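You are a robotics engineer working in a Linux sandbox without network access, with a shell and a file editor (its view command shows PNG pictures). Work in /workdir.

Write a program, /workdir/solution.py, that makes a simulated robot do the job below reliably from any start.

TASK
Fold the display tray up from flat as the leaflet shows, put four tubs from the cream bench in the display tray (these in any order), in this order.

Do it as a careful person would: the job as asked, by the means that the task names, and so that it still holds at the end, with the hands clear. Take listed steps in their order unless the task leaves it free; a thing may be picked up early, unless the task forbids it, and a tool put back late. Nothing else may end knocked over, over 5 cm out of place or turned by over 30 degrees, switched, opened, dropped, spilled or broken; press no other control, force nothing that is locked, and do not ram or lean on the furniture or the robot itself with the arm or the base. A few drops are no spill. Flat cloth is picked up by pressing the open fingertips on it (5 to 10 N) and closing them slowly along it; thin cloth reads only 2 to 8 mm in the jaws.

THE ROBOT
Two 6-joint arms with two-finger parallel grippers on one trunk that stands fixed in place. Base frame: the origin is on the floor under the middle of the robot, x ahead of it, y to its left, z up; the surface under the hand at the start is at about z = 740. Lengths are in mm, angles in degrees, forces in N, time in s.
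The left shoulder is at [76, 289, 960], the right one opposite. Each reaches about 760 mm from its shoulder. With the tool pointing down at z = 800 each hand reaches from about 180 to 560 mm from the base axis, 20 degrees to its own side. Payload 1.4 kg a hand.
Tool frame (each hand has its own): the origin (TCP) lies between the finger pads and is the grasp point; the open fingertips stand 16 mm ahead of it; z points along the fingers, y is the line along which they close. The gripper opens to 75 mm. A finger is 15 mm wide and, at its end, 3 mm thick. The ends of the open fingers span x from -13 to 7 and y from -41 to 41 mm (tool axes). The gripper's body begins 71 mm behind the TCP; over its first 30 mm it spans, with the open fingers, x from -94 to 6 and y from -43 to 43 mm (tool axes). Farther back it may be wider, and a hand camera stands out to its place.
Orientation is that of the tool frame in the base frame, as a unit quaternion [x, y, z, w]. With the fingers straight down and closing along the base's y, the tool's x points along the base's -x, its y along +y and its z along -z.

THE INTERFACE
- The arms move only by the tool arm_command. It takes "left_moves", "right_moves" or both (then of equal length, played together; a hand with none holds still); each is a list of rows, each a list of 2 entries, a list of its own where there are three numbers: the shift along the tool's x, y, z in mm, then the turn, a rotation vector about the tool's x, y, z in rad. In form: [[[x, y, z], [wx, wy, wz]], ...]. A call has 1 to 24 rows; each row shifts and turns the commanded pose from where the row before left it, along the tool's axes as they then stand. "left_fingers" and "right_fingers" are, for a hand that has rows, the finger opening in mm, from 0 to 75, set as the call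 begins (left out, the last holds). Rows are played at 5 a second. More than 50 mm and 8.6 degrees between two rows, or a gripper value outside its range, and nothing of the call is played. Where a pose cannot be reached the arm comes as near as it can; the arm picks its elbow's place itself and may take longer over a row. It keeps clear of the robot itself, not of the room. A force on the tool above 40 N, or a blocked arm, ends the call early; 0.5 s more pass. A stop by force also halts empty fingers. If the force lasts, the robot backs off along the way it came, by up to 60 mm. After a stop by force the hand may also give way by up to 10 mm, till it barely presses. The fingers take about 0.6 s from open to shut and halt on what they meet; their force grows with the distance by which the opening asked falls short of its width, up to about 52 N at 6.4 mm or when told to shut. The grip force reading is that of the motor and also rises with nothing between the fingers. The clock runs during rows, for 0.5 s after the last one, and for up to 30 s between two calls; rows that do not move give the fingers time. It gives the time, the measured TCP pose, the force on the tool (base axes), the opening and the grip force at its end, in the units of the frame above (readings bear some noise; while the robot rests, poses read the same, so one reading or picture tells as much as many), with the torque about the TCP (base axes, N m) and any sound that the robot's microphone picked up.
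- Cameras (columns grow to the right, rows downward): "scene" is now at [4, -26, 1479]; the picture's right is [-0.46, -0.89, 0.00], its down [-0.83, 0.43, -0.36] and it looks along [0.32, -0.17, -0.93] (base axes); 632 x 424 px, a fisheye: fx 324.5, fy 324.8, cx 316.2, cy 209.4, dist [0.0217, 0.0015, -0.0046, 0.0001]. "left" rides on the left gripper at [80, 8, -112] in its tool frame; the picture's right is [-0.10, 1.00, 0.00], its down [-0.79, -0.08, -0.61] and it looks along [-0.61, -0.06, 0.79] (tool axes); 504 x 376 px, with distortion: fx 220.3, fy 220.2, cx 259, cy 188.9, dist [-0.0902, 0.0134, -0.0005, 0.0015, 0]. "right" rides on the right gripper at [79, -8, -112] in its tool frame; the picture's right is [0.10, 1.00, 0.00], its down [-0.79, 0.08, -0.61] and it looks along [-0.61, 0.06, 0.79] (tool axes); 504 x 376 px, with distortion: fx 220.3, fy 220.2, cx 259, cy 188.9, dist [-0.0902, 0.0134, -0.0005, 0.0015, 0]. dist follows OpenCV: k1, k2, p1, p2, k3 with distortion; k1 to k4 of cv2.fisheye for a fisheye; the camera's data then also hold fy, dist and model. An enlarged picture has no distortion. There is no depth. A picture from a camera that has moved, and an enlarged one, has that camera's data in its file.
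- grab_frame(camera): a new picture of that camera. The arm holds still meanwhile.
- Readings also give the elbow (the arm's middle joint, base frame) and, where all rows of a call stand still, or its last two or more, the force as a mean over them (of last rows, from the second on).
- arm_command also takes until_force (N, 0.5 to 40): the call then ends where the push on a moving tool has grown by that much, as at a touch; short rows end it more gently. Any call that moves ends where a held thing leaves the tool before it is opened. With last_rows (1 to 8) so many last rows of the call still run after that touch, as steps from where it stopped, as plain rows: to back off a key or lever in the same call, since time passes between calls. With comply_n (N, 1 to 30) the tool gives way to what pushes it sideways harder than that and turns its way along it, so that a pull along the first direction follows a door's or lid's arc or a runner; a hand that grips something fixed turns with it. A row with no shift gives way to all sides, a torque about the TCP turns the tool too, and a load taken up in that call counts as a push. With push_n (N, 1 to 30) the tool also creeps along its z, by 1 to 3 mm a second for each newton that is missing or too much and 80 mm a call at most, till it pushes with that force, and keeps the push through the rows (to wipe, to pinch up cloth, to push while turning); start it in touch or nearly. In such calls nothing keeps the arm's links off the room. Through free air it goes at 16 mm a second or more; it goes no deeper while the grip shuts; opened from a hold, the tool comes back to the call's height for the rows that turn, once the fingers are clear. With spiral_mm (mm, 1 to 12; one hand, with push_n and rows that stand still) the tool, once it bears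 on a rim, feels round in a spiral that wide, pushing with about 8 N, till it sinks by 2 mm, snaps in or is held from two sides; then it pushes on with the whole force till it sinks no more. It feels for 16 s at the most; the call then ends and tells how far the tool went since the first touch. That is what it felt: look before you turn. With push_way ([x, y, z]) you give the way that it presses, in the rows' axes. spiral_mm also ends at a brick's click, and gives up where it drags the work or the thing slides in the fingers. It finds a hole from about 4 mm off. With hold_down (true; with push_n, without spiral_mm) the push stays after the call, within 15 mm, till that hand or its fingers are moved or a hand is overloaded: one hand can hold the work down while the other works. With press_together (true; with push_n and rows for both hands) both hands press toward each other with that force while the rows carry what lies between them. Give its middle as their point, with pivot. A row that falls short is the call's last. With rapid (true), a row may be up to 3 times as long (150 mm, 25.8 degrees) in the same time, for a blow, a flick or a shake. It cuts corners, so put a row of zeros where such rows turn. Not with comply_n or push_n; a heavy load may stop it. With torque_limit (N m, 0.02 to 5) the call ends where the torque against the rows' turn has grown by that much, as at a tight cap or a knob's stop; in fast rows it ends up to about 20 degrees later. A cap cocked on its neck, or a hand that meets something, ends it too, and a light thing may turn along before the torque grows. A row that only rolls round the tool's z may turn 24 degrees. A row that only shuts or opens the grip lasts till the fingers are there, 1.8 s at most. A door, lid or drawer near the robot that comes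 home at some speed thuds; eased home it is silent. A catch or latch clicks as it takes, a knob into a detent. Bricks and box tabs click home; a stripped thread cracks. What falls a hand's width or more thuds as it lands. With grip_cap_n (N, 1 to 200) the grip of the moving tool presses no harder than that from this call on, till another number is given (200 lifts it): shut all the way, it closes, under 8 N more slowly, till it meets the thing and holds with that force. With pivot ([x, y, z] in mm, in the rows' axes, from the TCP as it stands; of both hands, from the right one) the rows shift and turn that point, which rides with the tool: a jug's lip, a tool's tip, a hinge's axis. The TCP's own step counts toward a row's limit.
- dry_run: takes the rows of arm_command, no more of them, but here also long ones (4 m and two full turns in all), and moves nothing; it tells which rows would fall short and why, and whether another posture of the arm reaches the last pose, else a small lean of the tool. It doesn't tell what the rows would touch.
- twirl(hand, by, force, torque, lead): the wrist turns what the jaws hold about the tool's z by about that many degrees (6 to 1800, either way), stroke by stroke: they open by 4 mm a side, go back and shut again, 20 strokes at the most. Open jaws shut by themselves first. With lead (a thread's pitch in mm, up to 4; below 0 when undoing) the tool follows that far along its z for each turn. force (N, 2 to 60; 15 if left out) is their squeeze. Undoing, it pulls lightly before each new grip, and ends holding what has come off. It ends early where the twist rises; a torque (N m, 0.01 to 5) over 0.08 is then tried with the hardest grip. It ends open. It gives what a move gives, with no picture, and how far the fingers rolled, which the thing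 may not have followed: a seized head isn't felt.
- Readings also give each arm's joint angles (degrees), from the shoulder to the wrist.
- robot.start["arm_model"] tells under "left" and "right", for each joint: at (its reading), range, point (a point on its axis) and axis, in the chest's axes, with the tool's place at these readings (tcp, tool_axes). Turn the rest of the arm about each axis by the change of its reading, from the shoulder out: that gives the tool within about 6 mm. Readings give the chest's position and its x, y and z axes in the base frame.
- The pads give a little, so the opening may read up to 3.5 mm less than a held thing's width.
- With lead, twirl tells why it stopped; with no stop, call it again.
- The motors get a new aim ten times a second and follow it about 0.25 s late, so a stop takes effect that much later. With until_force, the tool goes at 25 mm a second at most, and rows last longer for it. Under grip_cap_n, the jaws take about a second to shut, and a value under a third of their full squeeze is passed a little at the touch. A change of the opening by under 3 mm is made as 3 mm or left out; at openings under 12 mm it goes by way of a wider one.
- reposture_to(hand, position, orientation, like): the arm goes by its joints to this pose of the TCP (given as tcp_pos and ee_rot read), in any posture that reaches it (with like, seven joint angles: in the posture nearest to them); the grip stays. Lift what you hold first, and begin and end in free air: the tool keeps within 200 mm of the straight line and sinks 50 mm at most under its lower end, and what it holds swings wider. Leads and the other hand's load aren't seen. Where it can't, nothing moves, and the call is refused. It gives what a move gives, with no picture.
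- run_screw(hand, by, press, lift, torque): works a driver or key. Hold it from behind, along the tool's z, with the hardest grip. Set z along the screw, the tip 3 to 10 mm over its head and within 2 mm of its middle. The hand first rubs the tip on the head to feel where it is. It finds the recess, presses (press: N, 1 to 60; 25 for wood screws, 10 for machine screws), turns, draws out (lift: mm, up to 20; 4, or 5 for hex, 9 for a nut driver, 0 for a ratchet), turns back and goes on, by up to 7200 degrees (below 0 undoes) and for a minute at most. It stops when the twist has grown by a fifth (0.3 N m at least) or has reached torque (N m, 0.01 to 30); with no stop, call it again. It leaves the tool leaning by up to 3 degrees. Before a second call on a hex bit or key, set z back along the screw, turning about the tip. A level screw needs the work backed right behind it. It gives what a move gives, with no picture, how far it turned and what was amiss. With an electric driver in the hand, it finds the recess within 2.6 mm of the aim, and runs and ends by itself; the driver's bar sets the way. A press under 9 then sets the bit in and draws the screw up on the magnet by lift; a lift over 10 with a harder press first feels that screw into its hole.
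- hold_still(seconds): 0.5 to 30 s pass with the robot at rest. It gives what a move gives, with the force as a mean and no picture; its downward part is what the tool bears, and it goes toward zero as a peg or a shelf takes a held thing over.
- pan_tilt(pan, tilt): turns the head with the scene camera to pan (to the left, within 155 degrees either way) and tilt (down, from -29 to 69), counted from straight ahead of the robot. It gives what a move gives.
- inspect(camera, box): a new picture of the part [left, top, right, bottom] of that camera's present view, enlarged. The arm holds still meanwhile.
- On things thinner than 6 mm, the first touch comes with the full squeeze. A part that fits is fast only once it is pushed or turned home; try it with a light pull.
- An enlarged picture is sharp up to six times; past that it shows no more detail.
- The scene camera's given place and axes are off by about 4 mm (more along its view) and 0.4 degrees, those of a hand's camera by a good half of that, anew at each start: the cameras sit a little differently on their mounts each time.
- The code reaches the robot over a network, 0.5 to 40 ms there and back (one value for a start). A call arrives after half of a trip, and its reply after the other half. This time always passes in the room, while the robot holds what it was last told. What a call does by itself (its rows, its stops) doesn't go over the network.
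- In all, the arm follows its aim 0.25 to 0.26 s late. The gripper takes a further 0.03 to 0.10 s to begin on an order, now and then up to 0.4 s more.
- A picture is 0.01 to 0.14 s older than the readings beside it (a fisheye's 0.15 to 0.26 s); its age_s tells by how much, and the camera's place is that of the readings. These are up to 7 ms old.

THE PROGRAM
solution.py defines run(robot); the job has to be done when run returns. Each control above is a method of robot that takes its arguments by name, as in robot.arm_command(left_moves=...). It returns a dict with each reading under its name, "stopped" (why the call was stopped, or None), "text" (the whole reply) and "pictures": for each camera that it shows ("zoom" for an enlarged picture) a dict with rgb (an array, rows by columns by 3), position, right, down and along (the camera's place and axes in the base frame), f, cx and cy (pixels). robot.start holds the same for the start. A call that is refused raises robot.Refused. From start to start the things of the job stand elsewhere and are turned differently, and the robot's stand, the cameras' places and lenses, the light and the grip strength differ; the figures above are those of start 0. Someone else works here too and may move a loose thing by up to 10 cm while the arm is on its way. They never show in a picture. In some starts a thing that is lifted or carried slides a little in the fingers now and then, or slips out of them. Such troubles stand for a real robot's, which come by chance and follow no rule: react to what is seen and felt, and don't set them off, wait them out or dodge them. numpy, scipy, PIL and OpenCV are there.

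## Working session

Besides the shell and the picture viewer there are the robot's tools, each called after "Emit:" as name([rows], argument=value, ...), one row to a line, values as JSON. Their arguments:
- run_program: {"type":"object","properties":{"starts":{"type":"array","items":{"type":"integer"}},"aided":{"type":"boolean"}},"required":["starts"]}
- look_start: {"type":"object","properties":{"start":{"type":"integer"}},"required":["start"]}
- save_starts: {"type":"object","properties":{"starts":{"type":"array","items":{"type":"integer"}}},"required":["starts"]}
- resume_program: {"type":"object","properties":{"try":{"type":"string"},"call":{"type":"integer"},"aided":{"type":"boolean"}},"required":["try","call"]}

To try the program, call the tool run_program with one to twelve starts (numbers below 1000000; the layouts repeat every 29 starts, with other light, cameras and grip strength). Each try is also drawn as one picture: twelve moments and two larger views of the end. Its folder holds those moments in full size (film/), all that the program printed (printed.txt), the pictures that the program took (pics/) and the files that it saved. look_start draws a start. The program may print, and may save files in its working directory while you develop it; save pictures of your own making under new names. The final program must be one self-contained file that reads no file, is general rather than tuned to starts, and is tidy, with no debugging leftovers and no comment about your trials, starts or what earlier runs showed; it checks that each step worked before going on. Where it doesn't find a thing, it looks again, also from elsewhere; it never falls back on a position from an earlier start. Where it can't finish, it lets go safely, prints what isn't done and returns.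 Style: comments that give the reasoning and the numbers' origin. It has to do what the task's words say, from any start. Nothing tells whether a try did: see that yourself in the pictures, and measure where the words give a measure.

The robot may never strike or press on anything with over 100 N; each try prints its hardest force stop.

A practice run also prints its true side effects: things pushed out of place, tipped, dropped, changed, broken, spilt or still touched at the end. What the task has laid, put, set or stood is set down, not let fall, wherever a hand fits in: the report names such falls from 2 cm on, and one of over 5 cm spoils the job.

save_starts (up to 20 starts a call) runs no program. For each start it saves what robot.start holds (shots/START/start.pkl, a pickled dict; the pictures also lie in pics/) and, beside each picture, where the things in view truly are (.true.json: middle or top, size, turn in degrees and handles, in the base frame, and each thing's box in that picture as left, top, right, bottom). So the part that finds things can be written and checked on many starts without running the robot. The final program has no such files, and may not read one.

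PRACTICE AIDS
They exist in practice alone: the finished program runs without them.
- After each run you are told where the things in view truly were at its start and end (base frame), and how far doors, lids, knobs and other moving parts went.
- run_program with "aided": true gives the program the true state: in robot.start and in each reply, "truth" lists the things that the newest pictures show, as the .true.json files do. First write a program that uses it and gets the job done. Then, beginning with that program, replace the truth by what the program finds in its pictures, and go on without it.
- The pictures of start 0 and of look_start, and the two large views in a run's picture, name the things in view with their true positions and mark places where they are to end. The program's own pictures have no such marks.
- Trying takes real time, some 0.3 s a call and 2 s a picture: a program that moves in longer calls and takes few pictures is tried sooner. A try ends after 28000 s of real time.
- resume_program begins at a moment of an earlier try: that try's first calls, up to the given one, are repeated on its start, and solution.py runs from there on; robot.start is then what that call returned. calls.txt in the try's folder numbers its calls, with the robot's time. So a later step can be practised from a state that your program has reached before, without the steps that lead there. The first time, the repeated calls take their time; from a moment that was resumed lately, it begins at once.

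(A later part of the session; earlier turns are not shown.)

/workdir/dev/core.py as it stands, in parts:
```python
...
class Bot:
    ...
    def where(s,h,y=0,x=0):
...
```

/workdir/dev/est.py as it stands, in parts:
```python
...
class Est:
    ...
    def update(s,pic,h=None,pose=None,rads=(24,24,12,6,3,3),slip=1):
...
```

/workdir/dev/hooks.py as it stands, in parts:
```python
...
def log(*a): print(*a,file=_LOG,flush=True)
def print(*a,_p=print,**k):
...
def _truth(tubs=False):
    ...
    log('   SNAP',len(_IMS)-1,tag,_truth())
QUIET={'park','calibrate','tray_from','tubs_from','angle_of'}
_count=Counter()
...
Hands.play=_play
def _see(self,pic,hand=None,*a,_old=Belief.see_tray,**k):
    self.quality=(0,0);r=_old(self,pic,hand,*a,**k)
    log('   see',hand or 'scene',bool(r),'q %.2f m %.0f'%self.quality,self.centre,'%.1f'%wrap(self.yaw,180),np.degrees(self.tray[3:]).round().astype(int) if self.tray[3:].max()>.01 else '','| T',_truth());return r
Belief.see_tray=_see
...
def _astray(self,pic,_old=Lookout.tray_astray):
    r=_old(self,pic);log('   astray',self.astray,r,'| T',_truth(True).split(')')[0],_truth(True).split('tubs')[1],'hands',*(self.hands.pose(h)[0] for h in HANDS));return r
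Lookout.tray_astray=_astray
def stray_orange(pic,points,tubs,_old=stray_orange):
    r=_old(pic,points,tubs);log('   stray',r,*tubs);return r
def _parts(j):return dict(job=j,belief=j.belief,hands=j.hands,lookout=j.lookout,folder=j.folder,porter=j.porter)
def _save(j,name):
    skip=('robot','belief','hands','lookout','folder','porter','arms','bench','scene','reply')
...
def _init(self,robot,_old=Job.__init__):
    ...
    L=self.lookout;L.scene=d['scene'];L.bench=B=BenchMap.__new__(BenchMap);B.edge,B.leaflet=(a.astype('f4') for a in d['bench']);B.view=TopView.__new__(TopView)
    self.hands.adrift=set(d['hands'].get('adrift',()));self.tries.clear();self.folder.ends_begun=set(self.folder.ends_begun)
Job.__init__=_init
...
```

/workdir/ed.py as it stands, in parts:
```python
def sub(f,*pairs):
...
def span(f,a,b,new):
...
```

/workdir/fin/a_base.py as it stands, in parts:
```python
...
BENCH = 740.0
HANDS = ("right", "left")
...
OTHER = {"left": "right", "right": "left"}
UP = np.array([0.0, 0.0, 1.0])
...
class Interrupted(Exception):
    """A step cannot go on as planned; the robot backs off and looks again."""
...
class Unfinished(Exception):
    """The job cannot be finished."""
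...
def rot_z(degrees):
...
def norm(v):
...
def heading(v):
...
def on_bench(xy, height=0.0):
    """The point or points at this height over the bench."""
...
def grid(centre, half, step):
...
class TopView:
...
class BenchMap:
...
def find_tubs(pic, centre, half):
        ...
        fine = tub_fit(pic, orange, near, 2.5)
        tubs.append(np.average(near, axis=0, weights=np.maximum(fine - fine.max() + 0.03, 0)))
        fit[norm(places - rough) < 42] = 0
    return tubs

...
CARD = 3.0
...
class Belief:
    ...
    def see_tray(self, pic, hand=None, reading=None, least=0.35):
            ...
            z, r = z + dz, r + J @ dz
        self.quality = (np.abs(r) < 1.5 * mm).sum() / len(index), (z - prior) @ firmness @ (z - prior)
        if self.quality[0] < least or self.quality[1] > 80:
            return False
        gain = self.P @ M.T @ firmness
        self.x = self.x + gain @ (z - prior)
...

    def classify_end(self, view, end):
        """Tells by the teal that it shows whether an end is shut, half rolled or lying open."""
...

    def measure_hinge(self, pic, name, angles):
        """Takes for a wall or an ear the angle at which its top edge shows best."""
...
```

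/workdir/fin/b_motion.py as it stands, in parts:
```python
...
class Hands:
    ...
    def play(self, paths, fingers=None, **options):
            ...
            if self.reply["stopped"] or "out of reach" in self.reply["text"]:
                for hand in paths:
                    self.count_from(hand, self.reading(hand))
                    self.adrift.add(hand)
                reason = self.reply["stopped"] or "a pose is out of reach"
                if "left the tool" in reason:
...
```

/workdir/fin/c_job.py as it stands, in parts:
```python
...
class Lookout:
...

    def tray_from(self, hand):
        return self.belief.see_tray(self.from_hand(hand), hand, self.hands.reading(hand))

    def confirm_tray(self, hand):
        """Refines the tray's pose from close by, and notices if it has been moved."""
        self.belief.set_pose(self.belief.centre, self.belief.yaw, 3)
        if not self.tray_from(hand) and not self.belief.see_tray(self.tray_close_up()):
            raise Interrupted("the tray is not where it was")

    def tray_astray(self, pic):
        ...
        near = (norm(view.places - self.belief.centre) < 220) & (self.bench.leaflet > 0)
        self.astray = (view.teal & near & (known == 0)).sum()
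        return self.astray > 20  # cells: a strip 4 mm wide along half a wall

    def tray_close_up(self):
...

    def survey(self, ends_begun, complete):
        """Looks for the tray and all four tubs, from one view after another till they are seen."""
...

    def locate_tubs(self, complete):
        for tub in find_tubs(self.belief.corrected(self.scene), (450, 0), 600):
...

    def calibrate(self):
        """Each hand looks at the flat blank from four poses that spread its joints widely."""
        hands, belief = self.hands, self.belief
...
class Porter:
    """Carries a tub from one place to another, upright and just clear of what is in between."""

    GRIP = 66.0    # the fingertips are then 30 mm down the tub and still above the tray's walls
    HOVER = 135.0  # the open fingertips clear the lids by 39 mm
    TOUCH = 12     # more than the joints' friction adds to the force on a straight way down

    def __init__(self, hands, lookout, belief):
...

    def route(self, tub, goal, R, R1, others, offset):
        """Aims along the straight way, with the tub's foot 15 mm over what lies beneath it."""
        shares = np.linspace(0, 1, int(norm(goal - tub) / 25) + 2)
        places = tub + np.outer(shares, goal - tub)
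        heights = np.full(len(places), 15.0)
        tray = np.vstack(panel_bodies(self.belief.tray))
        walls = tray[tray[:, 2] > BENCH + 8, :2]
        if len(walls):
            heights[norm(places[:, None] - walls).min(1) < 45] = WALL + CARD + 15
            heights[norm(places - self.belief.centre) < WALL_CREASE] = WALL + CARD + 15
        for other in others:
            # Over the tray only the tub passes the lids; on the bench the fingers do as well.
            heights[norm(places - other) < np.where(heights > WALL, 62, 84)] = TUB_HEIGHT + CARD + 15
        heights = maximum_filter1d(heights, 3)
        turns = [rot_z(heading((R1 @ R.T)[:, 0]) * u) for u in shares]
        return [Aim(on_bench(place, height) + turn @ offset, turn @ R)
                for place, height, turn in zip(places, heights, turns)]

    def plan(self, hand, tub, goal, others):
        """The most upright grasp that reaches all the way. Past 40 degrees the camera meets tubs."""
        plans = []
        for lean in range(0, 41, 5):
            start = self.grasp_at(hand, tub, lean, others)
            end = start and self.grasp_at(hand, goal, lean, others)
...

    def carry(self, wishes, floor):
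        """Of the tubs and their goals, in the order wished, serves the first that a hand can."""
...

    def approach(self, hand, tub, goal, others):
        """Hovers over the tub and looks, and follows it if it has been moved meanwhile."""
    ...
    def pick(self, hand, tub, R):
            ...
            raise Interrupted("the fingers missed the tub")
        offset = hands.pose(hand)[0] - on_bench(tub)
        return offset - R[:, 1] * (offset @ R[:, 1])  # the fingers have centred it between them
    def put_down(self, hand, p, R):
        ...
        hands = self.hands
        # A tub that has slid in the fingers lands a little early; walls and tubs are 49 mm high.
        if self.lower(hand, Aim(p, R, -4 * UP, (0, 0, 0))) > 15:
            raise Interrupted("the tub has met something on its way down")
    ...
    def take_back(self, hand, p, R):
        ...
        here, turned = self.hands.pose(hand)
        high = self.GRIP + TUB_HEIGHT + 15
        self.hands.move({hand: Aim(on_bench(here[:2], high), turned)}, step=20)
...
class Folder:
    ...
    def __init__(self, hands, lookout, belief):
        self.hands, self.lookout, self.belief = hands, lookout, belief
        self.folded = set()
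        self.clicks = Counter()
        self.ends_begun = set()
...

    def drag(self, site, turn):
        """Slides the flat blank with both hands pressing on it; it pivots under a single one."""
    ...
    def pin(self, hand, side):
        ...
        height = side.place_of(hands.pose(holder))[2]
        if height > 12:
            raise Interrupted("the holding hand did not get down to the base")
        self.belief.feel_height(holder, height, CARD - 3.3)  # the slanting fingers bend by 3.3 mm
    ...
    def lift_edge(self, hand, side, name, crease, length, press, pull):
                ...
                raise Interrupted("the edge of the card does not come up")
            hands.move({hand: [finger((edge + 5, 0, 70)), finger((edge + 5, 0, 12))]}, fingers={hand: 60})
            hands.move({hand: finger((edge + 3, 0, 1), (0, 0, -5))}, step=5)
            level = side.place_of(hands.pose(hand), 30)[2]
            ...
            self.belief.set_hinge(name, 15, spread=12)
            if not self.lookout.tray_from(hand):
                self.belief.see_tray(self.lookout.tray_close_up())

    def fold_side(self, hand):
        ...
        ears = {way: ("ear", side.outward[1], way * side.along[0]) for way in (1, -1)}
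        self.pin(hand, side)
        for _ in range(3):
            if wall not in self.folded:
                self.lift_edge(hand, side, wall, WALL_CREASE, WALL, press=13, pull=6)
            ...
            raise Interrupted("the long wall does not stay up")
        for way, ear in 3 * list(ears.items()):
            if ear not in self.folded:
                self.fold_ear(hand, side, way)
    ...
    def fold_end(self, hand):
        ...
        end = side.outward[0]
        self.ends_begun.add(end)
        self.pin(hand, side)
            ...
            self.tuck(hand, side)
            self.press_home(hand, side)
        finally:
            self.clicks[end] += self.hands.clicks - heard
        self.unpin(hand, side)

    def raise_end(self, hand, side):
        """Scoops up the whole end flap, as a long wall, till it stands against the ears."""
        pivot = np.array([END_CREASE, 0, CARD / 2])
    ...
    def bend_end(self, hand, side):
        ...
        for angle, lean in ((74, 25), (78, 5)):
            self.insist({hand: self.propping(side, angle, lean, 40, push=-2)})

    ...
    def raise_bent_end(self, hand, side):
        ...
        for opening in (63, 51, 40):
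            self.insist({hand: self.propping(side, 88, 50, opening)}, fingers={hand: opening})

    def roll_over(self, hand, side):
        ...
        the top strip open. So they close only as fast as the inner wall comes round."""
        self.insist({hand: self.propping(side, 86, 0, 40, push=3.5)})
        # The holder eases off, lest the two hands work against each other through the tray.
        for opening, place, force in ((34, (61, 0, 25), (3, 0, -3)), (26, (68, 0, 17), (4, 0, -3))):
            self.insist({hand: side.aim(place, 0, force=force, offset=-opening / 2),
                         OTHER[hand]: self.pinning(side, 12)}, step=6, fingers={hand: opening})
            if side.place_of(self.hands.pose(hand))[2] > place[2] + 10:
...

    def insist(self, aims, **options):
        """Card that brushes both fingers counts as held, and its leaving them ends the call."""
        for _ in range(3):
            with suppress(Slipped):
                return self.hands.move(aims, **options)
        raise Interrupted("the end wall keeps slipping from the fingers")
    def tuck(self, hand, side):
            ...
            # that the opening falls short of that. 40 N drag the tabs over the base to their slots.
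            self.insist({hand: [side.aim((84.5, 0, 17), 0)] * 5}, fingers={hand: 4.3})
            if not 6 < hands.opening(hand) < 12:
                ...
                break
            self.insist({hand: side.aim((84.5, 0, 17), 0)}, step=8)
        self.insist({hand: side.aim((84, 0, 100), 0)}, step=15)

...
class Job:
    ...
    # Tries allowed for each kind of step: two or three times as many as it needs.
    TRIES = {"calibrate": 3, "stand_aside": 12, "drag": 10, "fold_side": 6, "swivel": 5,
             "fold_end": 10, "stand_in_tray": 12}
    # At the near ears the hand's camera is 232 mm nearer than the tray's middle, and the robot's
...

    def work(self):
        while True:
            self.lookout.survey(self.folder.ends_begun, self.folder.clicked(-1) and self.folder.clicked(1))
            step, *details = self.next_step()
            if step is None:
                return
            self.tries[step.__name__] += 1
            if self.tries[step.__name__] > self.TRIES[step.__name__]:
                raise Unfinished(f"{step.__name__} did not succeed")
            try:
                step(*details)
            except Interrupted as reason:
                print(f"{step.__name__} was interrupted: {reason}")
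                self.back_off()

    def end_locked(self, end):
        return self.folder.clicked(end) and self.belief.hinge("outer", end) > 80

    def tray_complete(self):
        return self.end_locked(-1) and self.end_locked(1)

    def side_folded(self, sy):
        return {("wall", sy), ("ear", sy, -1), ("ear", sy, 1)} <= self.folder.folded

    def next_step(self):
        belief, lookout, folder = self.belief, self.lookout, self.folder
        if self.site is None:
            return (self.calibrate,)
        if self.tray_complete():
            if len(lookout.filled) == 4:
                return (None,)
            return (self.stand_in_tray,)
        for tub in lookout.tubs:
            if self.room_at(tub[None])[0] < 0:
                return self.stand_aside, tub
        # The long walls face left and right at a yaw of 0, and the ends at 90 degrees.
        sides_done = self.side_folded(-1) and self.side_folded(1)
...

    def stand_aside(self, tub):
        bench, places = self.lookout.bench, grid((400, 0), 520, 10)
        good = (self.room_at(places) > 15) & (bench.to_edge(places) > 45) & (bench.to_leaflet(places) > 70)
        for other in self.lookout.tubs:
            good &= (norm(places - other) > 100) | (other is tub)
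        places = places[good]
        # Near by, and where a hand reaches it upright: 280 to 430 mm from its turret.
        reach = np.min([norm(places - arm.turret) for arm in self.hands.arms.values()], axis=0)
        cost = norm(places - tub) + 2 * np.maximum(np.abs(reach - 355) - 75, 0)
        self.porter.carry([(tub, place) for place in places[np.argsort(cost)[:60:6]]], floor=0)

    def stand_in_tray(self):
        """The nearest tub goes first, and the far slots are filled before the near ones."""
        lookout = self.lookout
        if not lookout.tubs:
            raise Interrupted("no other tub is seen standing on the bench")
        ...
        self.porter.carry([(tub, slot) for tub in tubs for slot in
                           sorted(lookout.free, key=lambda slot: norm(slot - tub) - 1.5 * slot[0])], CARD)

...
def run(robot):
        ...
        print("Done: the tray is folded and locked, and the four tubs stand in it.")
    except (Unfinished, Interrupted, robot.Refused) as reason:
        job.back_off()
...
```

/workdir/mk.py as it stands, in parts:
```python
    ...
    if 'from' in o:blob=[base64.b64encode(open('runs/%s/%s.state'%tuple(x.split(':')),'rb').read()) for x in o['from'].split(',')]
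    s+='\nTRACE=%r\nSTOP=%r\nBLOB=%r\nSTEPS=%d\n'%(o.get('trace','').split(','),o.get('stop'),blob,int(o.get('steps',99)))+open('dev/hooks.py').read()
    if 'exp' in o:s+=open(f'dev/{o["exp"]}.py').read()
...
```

```bash
cd /workdir; cp -r fin fin_077; cat ed.py; cat > e1.py <<'E'
from ed import *
A,B,C='fin/a_base.py','fin/b_motion.py','fin/c_job.py'
sub(B,'''                for hand in paths:
                    self.count_from(hand, self.reading(hand))
                    self.adrift.add(hand)
''','''                # A stop sets the commanded pose of either hand, moving or not, to where it is.
                for hand in HANDS:
                    self.count_from(hand, self.reading(hand))
                self.adrift = set(HANDS)
''')
# ghosts
sub(A,'''        tubs.append(np.average(near, axis=0, weights=np.maximum(fine - fine.max() + 0.03, 0)))
''','''        tub = np.average(near, axis=0, weights=np.maximum(fine - fine.max() + 0.03, 0))
        # Two tubs that overlap in the picture feign a third, which has no orange of its own.
        core = np.vstack([on_bench(grid(tub, 12, 6), z) for z in (15, TUB_HEIGHT)])
        if stray_orange(pic, core, tubs):
            tubs.append(tub)
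''')
span('a_base','    def classify_end(','    def measure_hinge(','''    def classify(self, view, part):
        """Tells by the teal that it shows whether a long wall or an end is up, and else how it lies."""
        kind, sign = part
        if kind == "wall":
            names = [part, ("ear", sign, -1), ("ear", sign, 1)]
            shapes = [(84, *(self.hinge(*ear) for ear in names[1:])), (70, -37, -37), (55, -37, -37),
                      *((angle, 0, 0) for angle in range(0, 61, 15))]
        else:
            names = [part, ("top", sign), ("inner", sign)]
            shapes = [(90, 90, 90), (48, 50, 60), (48, 50, 15), *((angle, 3, 3) for angle in range(0, 61, 10))]
        evidence, scores = np.where(view.teal, 1, -1), []
        for shape in shapes:
            state = self.tray
            state[[3 + HINGES.index(name) for name in names]] = np.radians(shape)
            scores.append((evidence * view.cover(panel_bodies(state))).sum())
        # A half rolled end covers 350 cells more than a shut one, but may be seen edge-on with
        # only half of them teal. So a shut end must leave three quarters of them bare.
        scores[0] -= 175 * (kind == "outer")
        best = int(np.argmax(scores))
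        for name, angle in zip(names, shapes[best]):
            self.set_hinge(name, angle, spread=6 if best else 2)

''')
sub(A,'''        self.quality = (np.abs(r) < 1.5 * mm).sum() / len(index), (z - prior) @ firmness @ (z - prior)
        if self.quality[0] < least or self.quality[1] > 80:
            return False
''','''        found, surprise = (np.abs(r) < 1.5 * mm).sum() / len(index), (z - prior) @ firmness @ (z - prior)
        if found < least or surprise > 80:
            return False
''')
sub(C,'''        self.astray = (view.teal & near & (known == 0)).sum()
        return self.astray > 20  # cells: a strip 4 mm wide along half a wall
''','''        astray = (view.teal & near & (known == 0)).sum()
        return astray > 25  # cells: a strip 4 mm wide along half a wall
''')
span('c_job','    def survey(','    def locate_tubs(','''    def survey(self, begun, firm):
        """Looks for the tray and all four tubs, from one view after another till they are seen.

        Begun are the long walls and ends that have been worked on, and firm those that are up."""
        self.tubs, self.filled, tray_seen = [], [], False
        complete = {("outer", -1), ("outer", 1)} <= firm
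        for gaze, place in self.VIEWS:
            self.park(place)
            if gaze != self.gaze:
                self.gaze = gaze
                self.robot.pan_tilt(pan=gaze[0], tilt=gaze[1])
                self.robot.hold_still(seconds=0.5)
            self.scene = self.picture("scene")
            if tray_seen:
                self.locate_tubs(complete)
            elif self.locate_tray(begun, firm, least=0.3 if complete else 0.45):
                tray_seen = True
                self.locate_tubs(complete)
                if complete:
                    self.look_into_tray()
            if len(self.tubs) + len(self.filled) >= 4:
                return
        if not tray_seen:
            raise Interrupted("the tray is nowhere to be seen")

    def locate_tray(self, begun, firm, least):
        """Tries three accounts of the picture in turn: the tray is where and as it was left,
        it has been moved, or a part that was up has come down."""
        belief = self.belief
        view, before = TopView(belief.corrected(self.scene)), (belief.x, belief.P)
        accounts = [(False, begun - firm), (True, begun - firm), (True, begun)]
        for search, doubted in accounts if self.bench else accounts[2:]:
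            belief.x, belief.P = (a.copy() for a in before)
            if search and not belief.search_tray(view):
                break
            belief.set_pose(belief.centre, belief.yaw, 12 if search else 6)
            for part in sorted(doubted):
                belief.classify(view, part)
            if belief.see_tray(self.tray_close_up(), least=least):
                self.bench = self.bench or BenchMap(view, view.cover(panel_bodies(belief.tray)))
                if (search and doubted == begun) or not self.tray_astray(self.scene):
                    return True
        belief.x, belief.P = before
        return False

''')
# carrying
sub(C,'''    """Carries a tub from one place to another, upright and just clear of what is in between."""
''','''    """Carries a tub from one place to another, upright and clear of what is in between."""
''')
sub(C,'''    TOUCH = 12     # more than the joints' friction adds to the force on a straight way down
''','''    SLIDE = 28.0   # as far as a tub can slide down in the fingers without leaving them
    TOUCH = 12     # more than the joints' friction adds to the force on a straight way down
''')
span('c_job','    def route(','    def plan(','''    def route(self, tub, goal, R, R1, others, offset):
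        """Aims along the straight way, high enough that even a tub that slides catches nothing."""
        shares = np.linspace(0, 1, int(norm(goal - tub) / 25) + 2)
        places = tub + np.outer(shares, goal - tub)
        heights = np.full(len(places), 20.0)
        tray = np.vstack(panel_bodies(self.belief.tray))
        walls = tray[tray[:, 2] > BENCH + 8, :2]
        if len(walls):
            heights[norm(places[:, None] - walls).min(1) < 45] = WALL + CARD + self.SLIDE
            heights[norm(places - self.belief.centre) < WALL_CREASE] = WALL + CARD + self.SLIDE
        for other in others:
            # Over the tray only the tub passes the lids; on the bench the fingers do as well.
            heights[norm(places - other) < np.where(heights > WALL, 62, 84)] = TUB_HEIGHT + CARD + self.SLIDE
        heights = maximum_filter1d(heights, 3)
        turns = [rot_z(heading((R1 @ R.T)[:, 0]) * u) for u in shares]
        return [Aim(on_bench(place, height) + turn @ offset, turn @ R)
                for place, height, turn in zip(places, heights, turns)]

''')
sub(C,'''        plans = []
        for lean in range(0, 41, 5):
''','''        if norm([tub, goal] - self.hands.arms[hand].turret).max() > 650:  # beyond any such grasp
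            return None
        plans = []
        for lean in range(0, 41, 5):
''')
span('c_job','    def carry(','    def approach(','''    def carry(self, wishes):
        """Of the tubs and their goals, in the order wished, serves the first that a hand can.

        Where none can in one go, a tub is stood at a stop from which a new grasp gets it there."""
        for tub, goal in wishes:
            if hand := self.hand_for(tub, tub, goal):
                return self.transfer(hand, tub, goal)
        for stop in self.stops():
            for tub, goal in wishes[:12]:
                hand = self.hand_for(tub, tub, stop)
                if hand and self.hand_for(tub, stop, goal):
                    return self.transfer(hand, tub, stop)
        raise Interrupted("no hand can carry a tub there")

    def hand_for(self, tub, start, goal):
        others = self.lookout.other_than(tub)
        if any(norm(goal - other) < 2 * TUB_RADIUS + 6 for other in others):
            return None
        nearest = sorted(HANDS, key=lambda hand: norm(start - self.hands.arms[hand].turret))
        return next((hand for hand in nearest if self.plan(hand, start, goal, others)), None)

    def stops(self):
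        """Free places on the bench or the flat card; first those that suit both hands."""
        places, tray = grid((400, 0), 360, 40), np.vstack(panel_bodies(self.belief.tray))
        free = self.lookout.free_on_bench(places, self.lookout.tubs)
        if self.belief.hinge("wall", -1) > 10 or self.belief.hinge("wall", 1) > 10:
            free &= norm(places[:, None] - tray[:, :2]).min(1) > 90
        else:  # well on the card or well off it
            free &= [self.lookout.in_tray(place) or norm(place - tray[:, :2]).min() > 50 for place in places]
        reach = np.array([norm(places[free] - arm.turret) for arm in self.hands.arms.values()])
        return places[free][np.argsort(np.abs(reach - 420).max(0))[:30]]

    def foot(self, place):
        return on_bench(place, CARD if self.lookout.in_tray(place) else 0)

    def transfer(self, hand, tub, goal):
        others = self.lookout.other_than(tub)
        tub, R, R1 = self.approach(hand, tub, goal, others)
        offset = self.pick(hand, tub, R)
        route = self.route(tub, goal, R, R1, others, offset)
        try:
            self.hands.move({hand: route}, step=30)
            if self.lookout.in_tray(goal) and self.lookout.tray_astray(self.lookout.picture("scene")):
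                raise Interrupted("the tray has been moved")
            self.put_down(hand, self.foot(goal) + R1 @ R.T @ offset, R1)
        except Interrupted:
            if self.holds_tub(hand):
                self.take_back(hand, self.foot(tub) + offset, R)
            raise

''')
sub(C,'offset = hands.pose(hand)[0] - on_bench(tub)','offset = hands.pose(hand)[0] - self.foot(tub)',
'''        # A tub that has slid in the fingers lands a little early; walls and tubs are 49 mm high.
        if self.lower(hand, Aim(p, R, -4 * UP, (0, 0, 0))) > 15:''','''        # A tub that has slid in the fingers lands a little early, but one on a wall 48 mm early.
        if self.lower(hand, Aim(p, R, -4 * UP, (0, 0, 0))) > self.SLIDE:''',
'high = self.GRIP + TUB_HEIGHT + 15','high = self.GRIP + TUB_HEIGHT + self.SLIDE',
'''    def calibrate(self):
        """Each hand looks''','''    def other_than(self, tub):
        return [other for other in self.tubs + self.filled if other is not tub]

    def free_on_bench(self, places, tubs):
        """Where a tub has room to stand, and the open fingers (41 mm each way) room to take it."""
        free = (self.bench.to_edge(places) > 45) & (self.bench.to_leaflet(places) > 70)
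        return free & np.all([norm(places - tub) > 100 for tub in tubs], axis=0)

    def calibrate(self):
        """Each hand looks''')
# folder
span('c_job','        self.folded = set()\n','    def drag(','''        self.begun = set()   # long walls and ends that have been worked on
        self.folded = set()  # long walls and ears that were seen to stay up
        self.clicks, self.tucks = Counter(), Counter()

    @property
    def firm(self):
        """The parts that should be up. For an end both tabs were heard to go home, or else it
        has been tucked twice: with its tabs out, it would not stay shut."""
        ends = {("outer", end) for end in (-1, 1) if self.clicks[end] >= 2 or self.tucks[end] >= 2}
        return ends | (self.folded & self.begun)

    def stands(self, *part):
        return part in self.firm and self.belief.hinge(*part) > 72

''')
sub(C,'''        if height > 12:
            raise Interrupted("the holding hand did not get down to the base")''','''        if height > 12 or hands.reply[holder + "_ft_force"][2] < 14:
            raise Interrupted("the holding hand does not press on the base")''')
sub(C,'''            hands.move({hand: [finger((edge + 5, 0, 70)), finger((edge + 5, 0, 12))]}, fingers={hand: 60})
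''','''            press = max(press, 6 + 2 * attempt)  # more grips better, but curls a flap that has creases
            hands.move({hand: [finger((edge + 5, 0, 70)), finger((edge + 5, 0, 12))]}, fingers={hand: 60})
''','''            if not self.lookout.tray_from(hand):
                self.belief.see_tray(self.lookout.tray_close_up())
''','''            self.lookout.refit_tray(hand)
''','''        self.belief.set_pose(self.belief.centre, self.belief.yaw, 3)
        if not self.tray_from(hand) and not self.belief.see_tray(self.tray_close_up()):
            raise Interrupted("the tray is not where it was")
''','''        self.belief.set_pose(self.belief.centre, self.belief.yaw, 3)
        self.refit_tray(hand)
''','''    def tray_from(self, hand):
        return self.belief.see_tray(self.from_hand(hand), hand, self.hands.reading(hand))
''','''    def refit_tray(self, hand):
        if not (self.belief.see_tray(self.from_hand(hand), hand, self.hands.reading(hand))
                or self.belief.see_tray(self.tray_close_up())):
            raise Interrupted("the tray is not where it was")
''','''        self.pin(hand, side)
        for _ in range(3):
            if wall not in self.folded:''','''        if not self.stands(*wall):
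            self.folded -= {wall, *ears.values()}
        self.begun.add(wall)
        self.pin(hand, side)
        for _ in range(3):
            if wall not in self.folded:''','''        for way, ear in 3 * list(ears.items()):
''','''        # The ears fold lightly, and a jolt on top of the full pressure would pass the 40 N limit.
        self.hands.move({OTHER[hand]: self.pinning(side, 14)}, step=6)
        for way, ear in 3 * list(ears.items()):
''','self.ends_begun.add(end)','self.begun.add(("outer", end))','''            self.press_home(hand, side)
        finally:
            self.clicks[end] += self.hands.clicks - heard
''','''            self.press_home(hand, side)
            self.tucks[end] += 1
        finally:
            self.clicks[end] += self.hands.clicks - heard
        for part in ("outer", "top", "inner"):
            self.belief.set_hinge((part, end), 90, spread=1)
''',
'self.insist({hand: self.propping(side, angle, lean, 40, push=-2)})','self.insist(hand, side, self.propping(side, angle, lean, 40, push=-2), hold=21)',
'self.insist({hand: self.propping(side, 88, 50, opening)}, fingers={hand: opening})','self.insist(hand, side, self.propping(side, 88, 50, opening), hold=21, fingers={hand: opening})',
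'self.insist({hand: self.propping(side, 86, 0, 40, push=3.5)})','self.insist(hand, side, self.propping(side, 86, 0, 40, push=3.5), hold=21)',
'''            self.insist({hand: side.aim(place, 0, force=force, offset=-opening / 2),
                         OTHER[hand]: self.pinning(side, 12)}, step=6, fingers={hand: opening})''','''            self.insist(hand, side, side.aim(place, 0, force=force, offset=-opening / 2),
                        step=6, fingers={hand: opening})''',
'''    def insist(self, aims, **options):
        """Card that brushes both fingers counts as held, and its leaving them ends the call."""
        for _ in range(3):
            with suppress(Slipped):
                return self.hands.move(aims, **options)''','''    def insist(self, hand, side, aims, hold=12, **options):
        """Card that brushes both fingers counts as held, and its leaving them stops both hands."""
        for _ in range(3):
            with suppress(Slipped):
                return self.hands.move({hand: aims, OTHER[hand]: self.pinning(side, hold)}, **options)''',
'self.insist({hand: [side.aim((84.5, 0, 17), 0)] * 5}, fingers={hand: 4.3})','self.insist(hand, side, [side.aim((84.5, 0, 17), 0)] * 5, fingers={hand: 4.3})',
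'self.insist({hand: side.aim((84.5, 0, 17), 0)}, step=8)','self.insist(hand, side, side.aim((84.5, 0, 17), 0), step=8)',
'self.insist({hand: side.aim((84, 0, 100), 0)}, step=15)','self.insist(hand, side, side.aim((84, 0, 100), 0), step=15)')
# job
span('c_job','    def work(self):','    def next_step(','''    def work(self):
        while True:
            name = "survey"
            try:
                self.lookout.survey(self.folder.begun, self.folder.firm)
                step, *details = self.next_step()
                if step is None:
                    return
                name = step.__name__
                self.count(name)
                step(*details)
            except Interrupted as reason:
                print(f"{name} was interrupted: {reason}")
                self.back_off()
                if name == "survey":
                    self.count(name)

    def count(self, name):
        self.tries[name] += 1
        if self.tries[name] > self.TRIES[name]:
            raise Unfinished(f"{name} did not succeed")

    def end_locked(self, end):
        return self.folder.stands("outer", end)

    def tray_complete(self):
        return self.end_locked(-1) and self.end_locked(1)

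    def side_folded(self, sy):
        return self.folder.stands("wall", sy) and {("ear", sy, -1), ("ear", sy, 1)} <= self.folder.folded

''')
sub(C,'''    TRIES = {"calibrate": 3, "stand_aside": 12, "drag": 10, "fold_side": 6, "swivel": 5,
             "fold_end": 10, "stand_in_tray": 12}''','''    TRIES = {"survey": 3, "calibrate": 3, "stand_aside": 14, "drag": 10, "fold_side": 6,
             "swivel": 5, "fold_end": 10, "stand_in_tray": 14}''',
'''        for tub in lookout.tubs:
            if self.room_at(tub[None])[0] < 0:
                return self.stand_aside, tub
''','''        for tub in sorted(lookout.tubs, key=lambda tub: norm(tub - belief.centre)):
            if self.room_at(tub[None])[0] < 0:
                return self.stand_aside, tub
''','    except (Unfinished, Interrupted, robot.Refused) as reason:','    except (Unfinished, robot.Refused) as reason:')
span('c_job','    def stand_aside(','    def stand_in_tray(','''    def stand_aside(self, tub):
        places = grid((400, 0), 520, 10)
        places = places[self.lookout.free_on_bench(places, self.lookout.other_than(tub))
                        & (self.room_at(places) > 15)]
        # Near by, and where a hand reaches it upright (280 to 430 mm from its turret) if possible.
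        reach = np.min([norm(places - arm.turret) for arm in self.hands.arms.values()], axis=0)
        cost = norm(places - tub) + 2 * np.maximum(np.abs(reach - 355) - 75, 0)
        goals = []
        for place in places[np.argsort(cost)]:
            if min(norm(place - arm.turret) for arm in self.hands.arms.values()) < 600 and all(
                    norm(place - goal) > 35 for goal in goals):
                goals.append(place)
        self.porter.carry([(tub, goal) for goal in goals[:40]])

''')
sub(C,"- 1.5 * slot[0])], CARD)","- 1.5 * slot[0])])")
# hooks: read the values from the frames instead
sub('dev/hooks.py',"self.quality=(0,0);r=_old(self,pic,hand,*a,**k)\n","r,v=_peek(_old,self,pic,hand,*a,**k);self.quality=(v['found'],v['surprise']) if 'surprise' in v else (0,0)\n",
"def _see(self","""def _peek(f,*a,**k):
    v={}
    def prof(fr,ev,arg):
        if ev=='return' and fr.f_code is f.__code__:v.update(fr.f_locals)
        return prof
    _sys.settrace(lambda fr,ev,arg:prof if fr.f_code is f.__code__ else None)
    try:return f(*a,**k),v
    finally:_sys.settrace(None)
def _see(self""","r=_old(self,pic);log('   astray',self.astray,r,'| T',_truth(True).split(')')[0],_truth(True).split('tubs')[1],'hands',*(self.hands.pose(h)[0] for h in HANDS));return r","r,v=_peek(_old,self,pic);v['astray'] and log('   astray',v['astray'],r);return r",
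"r=_old(pic,points,tubs);log('   stray',r,*tubs);return r","r=_old(pic,points,tubs)\n    if len(points)>100 or not r:log('   stray',r,*tubs)\n    return r",
"self.folder.ends_begun=set(self.folder.ends_begun)","F=self.folder;F.begun=set(F.begun)|{('outer',e) for e in F.__dict__.pop('ends_begun',())}|{w for w in F.folded if w[0]=='wall'}",
"'tray_from'","'refit_tray'")
E
python3 e1.py && python3 mk.py && cat mock.py | head -30 | cut -c1-200
```

```text
def sub(f,*pairs):
    p=f'fin/{f}.py' if '/' not in f else f;s=open(p).read()
    for a,b in zip(pairs[::2],pairs[1::2]):
        assert s.count(a)==1,(s.count(a),a);s=s.replace(a,b)
    open(p,'w').write(s)
def span(f,a,b,new):
    p=f'fin/{f}.py';s=open(p).read();assert s.count(a)==1,(s.count(a),a);i=s.index(a);j=s.index(b,i);open(p,'w').write(s[:i]+new+s[j:])
import pickle,sys,inspect as I
exec(''.join(open(f'fin/{f}.py').read() for f in('a_base','b_motion','c_job')))
np.set_printoptions(precision=1,suppress=True,linewidth=160)
class Mock:
    Refused=KeyError
    def __init__(s,n=3):
        s.start=pickle.load(open(f'shots/{n}/start.pkl','rb'));s.r=dict(s.start);s.worst={};s.t=0
        s.c={h:(np.array(s.r[h+'_tcp_pos'],float),Rotation.from_quat(s.r[h+'_ee_rot']).as_matrix()) for h in HANDS}
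    def arm_command(s,**kw):
        st=[f.function for f in I.stack(0)[1:6]];name=[f for f in st if f not in('play','move','swing','grip','insist','shut')][0]
        n=max(len(kw.get(h+'_moves',[])) for h in HANDS);s.t+=n/5+.5
        for i in range(n):
            for h in HANDS:
                if h+'_moves' not in kw:continue
                d,w=kw[h+'_moves'][i];assert norm(d)<50 and norm(w)<.15,(name,d,w)
                p,R=s.c[h];s.c[h]=(p+R@d,R@rot(w));k=(name,h[0]);sl=s.job.hands.arms[h].slack(*s.c[h])
                s.worst[k]=min(s.worst.get(k,99),sl)
        for h in HANDS:
            s.r[h+'_tcp_pos']=s.c[h][0];s.r[h+'_ee_rot']=Rotation.from_matrix(s.c[h][1]).as_quat()
            if h+'_fingers' in kw:s.r[h+'_gripper_width']={'tuck':10,'swivel':2.5,'pick':46}.get(name,0) if kw[h+'_fingers']<5 else kw[h+'_fingers']
        s.r['text']='';s.r['stopped']=None;return dict(s.r)
def fresh(c,yaw,n=3):
    m=Mock(n);j=m.job=Job(m);b=j.belief;b.set_pose(c,yaw,1);L=j.lookout
    b.feel_height=lambda *a:0;L.confirm_tray=lambda h,**k:0;L.tray_from=lambda h:1;L.angle_of=lambda *a:85;L.tray_from=lambda h:[b.set_hinge(n,20) for n in HINGES if n[0]=='zz'] or 1
    j.hands.reaches_=j.hands.reaches;L.park();return m,j
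if __name__=='__main__':
  for cx in(420,450,485):
    for cy in(0,60,90):
      for dyaw in (-8,8):
        m,j=fresh((cx,cy),dyaw);err=''
```

```bash
cd /workdir; python3 - <<'E'
from ed import *
sub('fin/a_base.py',"(70, -37, -37), (55, -37, -37),","(55, -37, -37),")
sub('fin/c_job.py',"self.belief.hinge(*part) > 72","self.belief.hinge(*part) > 65")
E
cat > t4.py <<'E'
exec(open('p1.py').read())
import time,os
from multiprocessing import Pool
def one(a):
    f,seed=a
    j=job(f);L,P,b=j.lookout,j.porter,j.belief;rng=np.random.default_rng(seed);t0=time.time()
    if seed:
        L.tubs=[];card=np.vstack(panel_bodies(b.tray))[:,:2]
        while len(L.tubs)<4:
            p=rng.uniform((200,-520),(720,520));r=min(norm(p-a.turret) for a in j.hands.arms.values())
            if 230<r<610 and L.bench.to_edge(p[None])[0]>30 and L.bench.to_leaflet(p[None])[0]>40 and norm(card-p).min()>45 and not L.in_tray(p) and all(norm(p-t)>70 for t in L.tubs):L.tubs.append(p)
    start=[t.round() for t in L.tubs];hops=[]
    def transfer(hand,tub,goal):
        L.tubs[:]=[t for t in L.tubs if t is not tub];hops.append((hand[0],tub.round().tolist(),goal.round().tolist()))
        if done and L.in_tray(goal):L.filled.append(goal);L.free=[s for s in L.free if norm(s-goal)>1]
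        else:L.tubs.append(goal.copy())
    P.transfer=transfer;done=False
    try:
        for i in range(15):
            s,*d=j.next_step()
            if s.__name__!='stand_aside':break
            s(*d)
        else:raise Interrupted('loop')
        n1=len(hops);done=True
        b.set_pose(j.site+rng.normal(0,9,2),90+rng.normal(0,3),1)
        for n in HINGES:b.set_hinge(n,90)
        L.free=list(b.centre+grid((0,0),36,72)@rot_z(b.yaw)[:2,:2].T)
        for i in range(14):
            if not L.tubs:break
            j.stand_in_tray()
        else:raise Interrupted('loop2')
    except Interrupted as e:return f,seed,False,str(e),done,hops,[t.round().tolist() for t in L.tubs],time.time()-t0
    return f,seed,True,n1,len(hops)-n1,hops,None,time.time()-t0
if __name__=='__main__':
    fs=[]
    for run in sorted(glob.glob('runs/06[29]_*')+glob.glob('runs/077_*')):
        S=[l.split() for l in open(run+'/log.txt') if l.startswith('STEP')];S=[s for s in S if s[6]!='calibrate']
        if S:fs.append(f'{run}/{S[0][1]}.state')
    print(os.cpu_count(),len(fs))
    R=Pool().map(one,[(f,s) for f in fs for s in range(int(sys.argv[1]))],1)
    for r in R:
        if not r[2]:print(r)
        elif r[1]==0 and (r[3]>4 or r[4]>4 or '30003' in r[0]):print(r)
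    G=[r for r in R if r[2]];print(len(G),len(R),np.bincount([r[3] for r in G]),np.bincount([r[4] for r in G]),np.percentile([r[-1] for r in R],[50,90,100]))
E
OMP_NUM_THREADS=1 timeout 550 python3 t4.py 4 | cut -c1-420
```

```text
2 36
('runs/077_start30003/38.state', 0, True, 4, 4, [('l', [299.0, 45.0], [250.0, 230.0]), ('l', [360.0, 322.0], [360.0, 390.0]), ('r', [622.0, -154.0], [640.0, -210.0]), ('r', [522.0, -193.0], [630.0, -330.0]), ('r', [640.0, -210.0], [508.0, -6.0]), ('r', [250.0, 230.0], [506.0, 66.0]), ('l', [360.0, 390.0], [434.0, 64.0]), ('r', [630.0, -330.0], [436.0, -8.0])], None, 0.70658278465271)
144 144 [ 0 68 44 19 13] [  0   0   0   0 144] [0.5 0.8 1.4]
```

```bash
cd /workdir; OMP_NUM_THREADS=1 timeout 570 python3 t4.py 22 | cut -c1-520 | grep -v "', 0, True"; python3 mk.py from=077_start30003:64 stop=drag
```

```text
2 36
792 792 [102 405 203  69  13] [  0   0   0   0 792] [0.5 0.8 1.6]
```

Emit:
resume_program(try="077_start30003", call=64)

```text
start 30003: the program ran to its end; ended at 152 s after 42 calls; force stops 0; side effects: none; picture: runs/081_start30003/film.png
truly, at the start (base frame, mm): display tray middle [516.0, 101.0, 741.0], turned 123.0 degrees; tub middle [523.0, -199.0, 780.0], turned -52.0 degrees; display tray inside top [512.0, 99.0, 743.0], turned 123.0 degrees; tub middle [625.0, -159.0, 780.0], turned -12.0 degrees; tub middle [301.0, 40.0, 780.0], turned -56.0 degrees; tub middle [362.0, 317.0, 780.0], turned -43.0 degrees; display tray right back ear middle [362.0, 146.0, 741.0], turned to 0.0 degrees (shut 90.0, open 0.0); display tray back wall middle [427.0, 43.0, 741.0], turned to 0.0 degrees (shut 90.0, open 0.0); display tray right wall top middle [439.0, 218.0, 741.0], turned to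 0.0 degrees (shut 90.0, open 0.0); display tray right outer wall middle [454.0, 195.0, 741.0], turned to 0.0 degrees (shut 90.0, open 0.0); display tray right inner wall middle [425.0, 241.0, 741.0], turned to 0.0 degrees (shut 90.0, open 0.0); display tray right front ear middle [537.0, 260.0, 741.0], turned to 0.0 degrees (shut 90.0, open 0.0); display tray left back ear middle [495.0, -58.0, 741.0], turned to 0.0 degrees (shut 90.0, open 0.0); display tray left outer wall middle [577.0, 7.0, 741.0], turned to 0.0 degrees (shut 90.0, open 0.0); display tray front wall middle [604.0, 159.0, 741.0], turned to 0.0 degrees (shut 90.0, open 0.0); display tray left wall top middle [592.0, -16.0, 741.0], turned to 0.0 degrees (shut 90.0, open 0.0)
truly, at the end (base frame, mm): display tray middle [516.0, 101.0, 741.0], turned 123.0 degrees; tub middle [639.0, -262.0, 780.0], turned -60.0 degrees; display tray inside top [512.0, 99.0, 743.0], turned 123.0 degrees; tub middle [365.0, 385.0, 780.0], turned -30.0 degrees; tub middle [304.0, 308.0, 780.0], turned -7.0 degrees; tub middle [473.0, 395.0, 780.0], turned 78.0 degrees; display tray right inner wall middle [425.0, 241.0, 741.0], turned to 0.0 degrees (shut 90.0, open 0.0); display tray right wall top middle [439.0, 218.0, 741.0], turned to 0.0 degrees (shut 90.0, open 0.0); display tray right back ear middle [362.0, 146.0, 741.0], turned to 0.0 degrees (shut 90.0, open 0.0); display tray right outer wall middle [454.0, 195.0, 741.0], turned to 0.0 degrees (shut 90.0, open 0.0); display tray right front ear middle [537.0, 260.0, 741.0], turned to 0.0 degrees (shut 90.0, open 0.0)
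truly, parts that move: display tray right back ear turns from 90 (shut) to 0 (open) degrees: 0 at the start, 0 to 0 on the way, 0 at the end; display tray back wall turns from 90 (shut) to 0 (open) degrees: 0 at the start, 0 to 0 on the way, 0 at the end; display tray right wall top turns from 90 (shut) to 0 (open) degrees: 0 at the start, 0 to 0 on the way, 0 at the end; display tray right outer wall turns from 90 (shut) to 0 (open) degrees: 0 at the start, 0 to 0 on the way, 0 at the end; display tray right inner wall turns from 90 (shut) to 0 (open) degrees: 0 at the start, 0 to 0 on the way, 0 at the end; display tray right front ear turns from 90 (shut) to 0 (open) degrees: 0 at the start, 0 to 0 on the way, 0 at the end; display tray left back ear turns from 90 (shut) to 0 (open) degrees: 0 at the start, 0 to 0 on the way, 0 at the end; display tray left outer wall turns from 90 (shut) to 0 (open) degrees: 0 at the start, 0 to 0 on the way, 0 at the end
```

```bash
cd /workdir; cut -c1-150 runs/081_start30003/log.txt | grep -v "approach\|pick \|SNAP\|reposture"
```

```text
   see scene True q 1.00 m 0 [513.4 105. ] -57.0  | T 
   found [ 637.4 -255.7] [364.  389.9] [ 622.  -153.4] [299.1  45.2] filled 0 | T  
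STEP 67 t 86 real 4 stand_aside [299.1  45.2] site [470.  30.]
   tubs left [299.1  45.2] -> [299.   42.4] | T  
  73    99 transfer    l [286.3 -60.4  67.5] L [-1  0] e [ 0.9  1.5 -1.5] F [-2  2 -3] w 45.4 16.0
  74   101 put_down    l [287.3 -61.   47.2] L [-1  0] e [ 1.8  0.7 -0.4] F [ 1 -1  1] w 45.4 16.3
  75   102 put_down    l [287.6 -61.   45.7] L [-1  0] e [ 2.1  0.6 -1.8] F [-1  2  0] w 60.5 0.0
  76   103 put_down    l [284.5 -57.7 120.3] L [0 1] e [-0.7  4.2  1.3] F [ 0 -1 -2] w 60.5 0.0
   see scene True q 1.00 m 0 [513.4 105. ] -57.0  | T 
   found [ 637.4 -255.7] [ 622.  -153.4] [303.  313.4] [363.9 390. ] filled 0 | T  
STEP 79 t 105 real 34 stand_aside [ 622.  -153.4] site [470.  30.]
   tubs right [ 622.  -153.4] -> [ 624.4 -156.4] [ 640.3 -259.4] | T  
  85   120 transfer    r [   4.3 -182.7   68.7] L [ 6 29] e [ 1.2 -3.1 -0.8] F [ 0  4 -2] w 44.4 15.8
!! put_down stopped in row 2 (right hand): the force on the tool changed by as much as was asked; the commanded pose now lies on the row's line, as fa
  86   122 put_down    r [   5.3 -187.2   47.6] L [ 6 28] e [0. 0. 0.] F [ 0 -1  4] w 44.4 16.3
  88   123 put_down    r [   5.8 -187.8   47.5] L [ 6 28] e [ 0.5 -0.5 -0.1] F [-1  1  0] w 60.5 0.0
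  89   124 put_down    r [   2.1 -177.1  123.7] L [ 6 30] e [-1.   2.3  2.5] F [ 0  1 -2] w 60.5 0.0
   see scene True q 1.00 m 0 [513.4 104.9] -57.0  | T 
   found [ 637.4 -255.8] [354.4  -5. ] [303.1 313.2] [364.1 390. ] filled 0 | T  
STEP 94 t 130 real 72 stand_aside [354.4  -5. ] site [470.  30.]
   tubs left [354.4  -5. ] -> [354.9  -8.3] | T  
 100   145 transfer    l [270.1 128.2  67.9] L [0 0] e [-0.4  2.  -0.6] F [ 2 -5  0] w 44.2 16.7
 101   146 put_down    l [270.8 125.5  46.8] L [0 0] e [-0.  -0.4  1.4] F [0 2 8] w 44.2 16.3
 102   149 put_down    l [271.7 125.7  48.3] L [0 0] e [ 0.9 -0.1  2.9] F [ 0  0 -1] w 60.2 0.0
 103   150 put_down    l [270.5 128.4 117. ] L [0 0] e [ 0.1  2.2 -2. ] F [-1  1 -2] w 60.2 0.1
   see scene True q 1.00 m 0 [513.4 105. ] -57.0  | T 
   found [ 637.4 -255.7] [470.6 399.7] [303.  313.3] [364.1 390. ] filled 0 | T  
STEP 106 t 152 real 100 drag [470.  30.] 56.9720455739986 site [470.  30.]
END t 152 real 100
```

```bash
cd /workdir; python3 mk.py; cat sm.py
```

```text
# compact summary of the logs of run NNN
import sys,glob,re
for d in sorted(glob.glob(f'runs/{sys.argv[1]}*')):
    L=open(d+'/log.txt').read().split('\n');o=[];last=''
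    for l in L:
        if l.startswith('STEP'):
            w=l.split();n=w[6];o.append(f'{w[1]}:'+{'stand_aside':'aside','stand_in_tray':'IN','fold_side':'side','fold_end':'end'}.get(n,n)+(w[7][0] if n.startswith('fold') else ''))
        elif l.startswith('!!'):o.append('['+l[3:75]+']')
        elif l.startswith('PRINT'):o.append('<'+l[6:130].replace(' was interrupted','')+'>')
        elif ' False q' in l:o.append('x'+l.split()[1][0])
        elif l.startswith('   angle'):
            m=re.search(r'\) (\S+) \|',l);o.append(m.group(1))
        elif 'no tips' in l:o.append('notips')
        elif l.startswith('END'):o.append(l)
        if 'heard' in l:o.append('h(%s:%s)'%(l.split()[2],l.split('heard: ')[1].replace('click','c').replace(', ','')))
        if 'press_home' in l:pass
        if l.startswith('   see'):last=l.split('| T')[1]
    print(d[5:],' '.join(o),'|',last)
```

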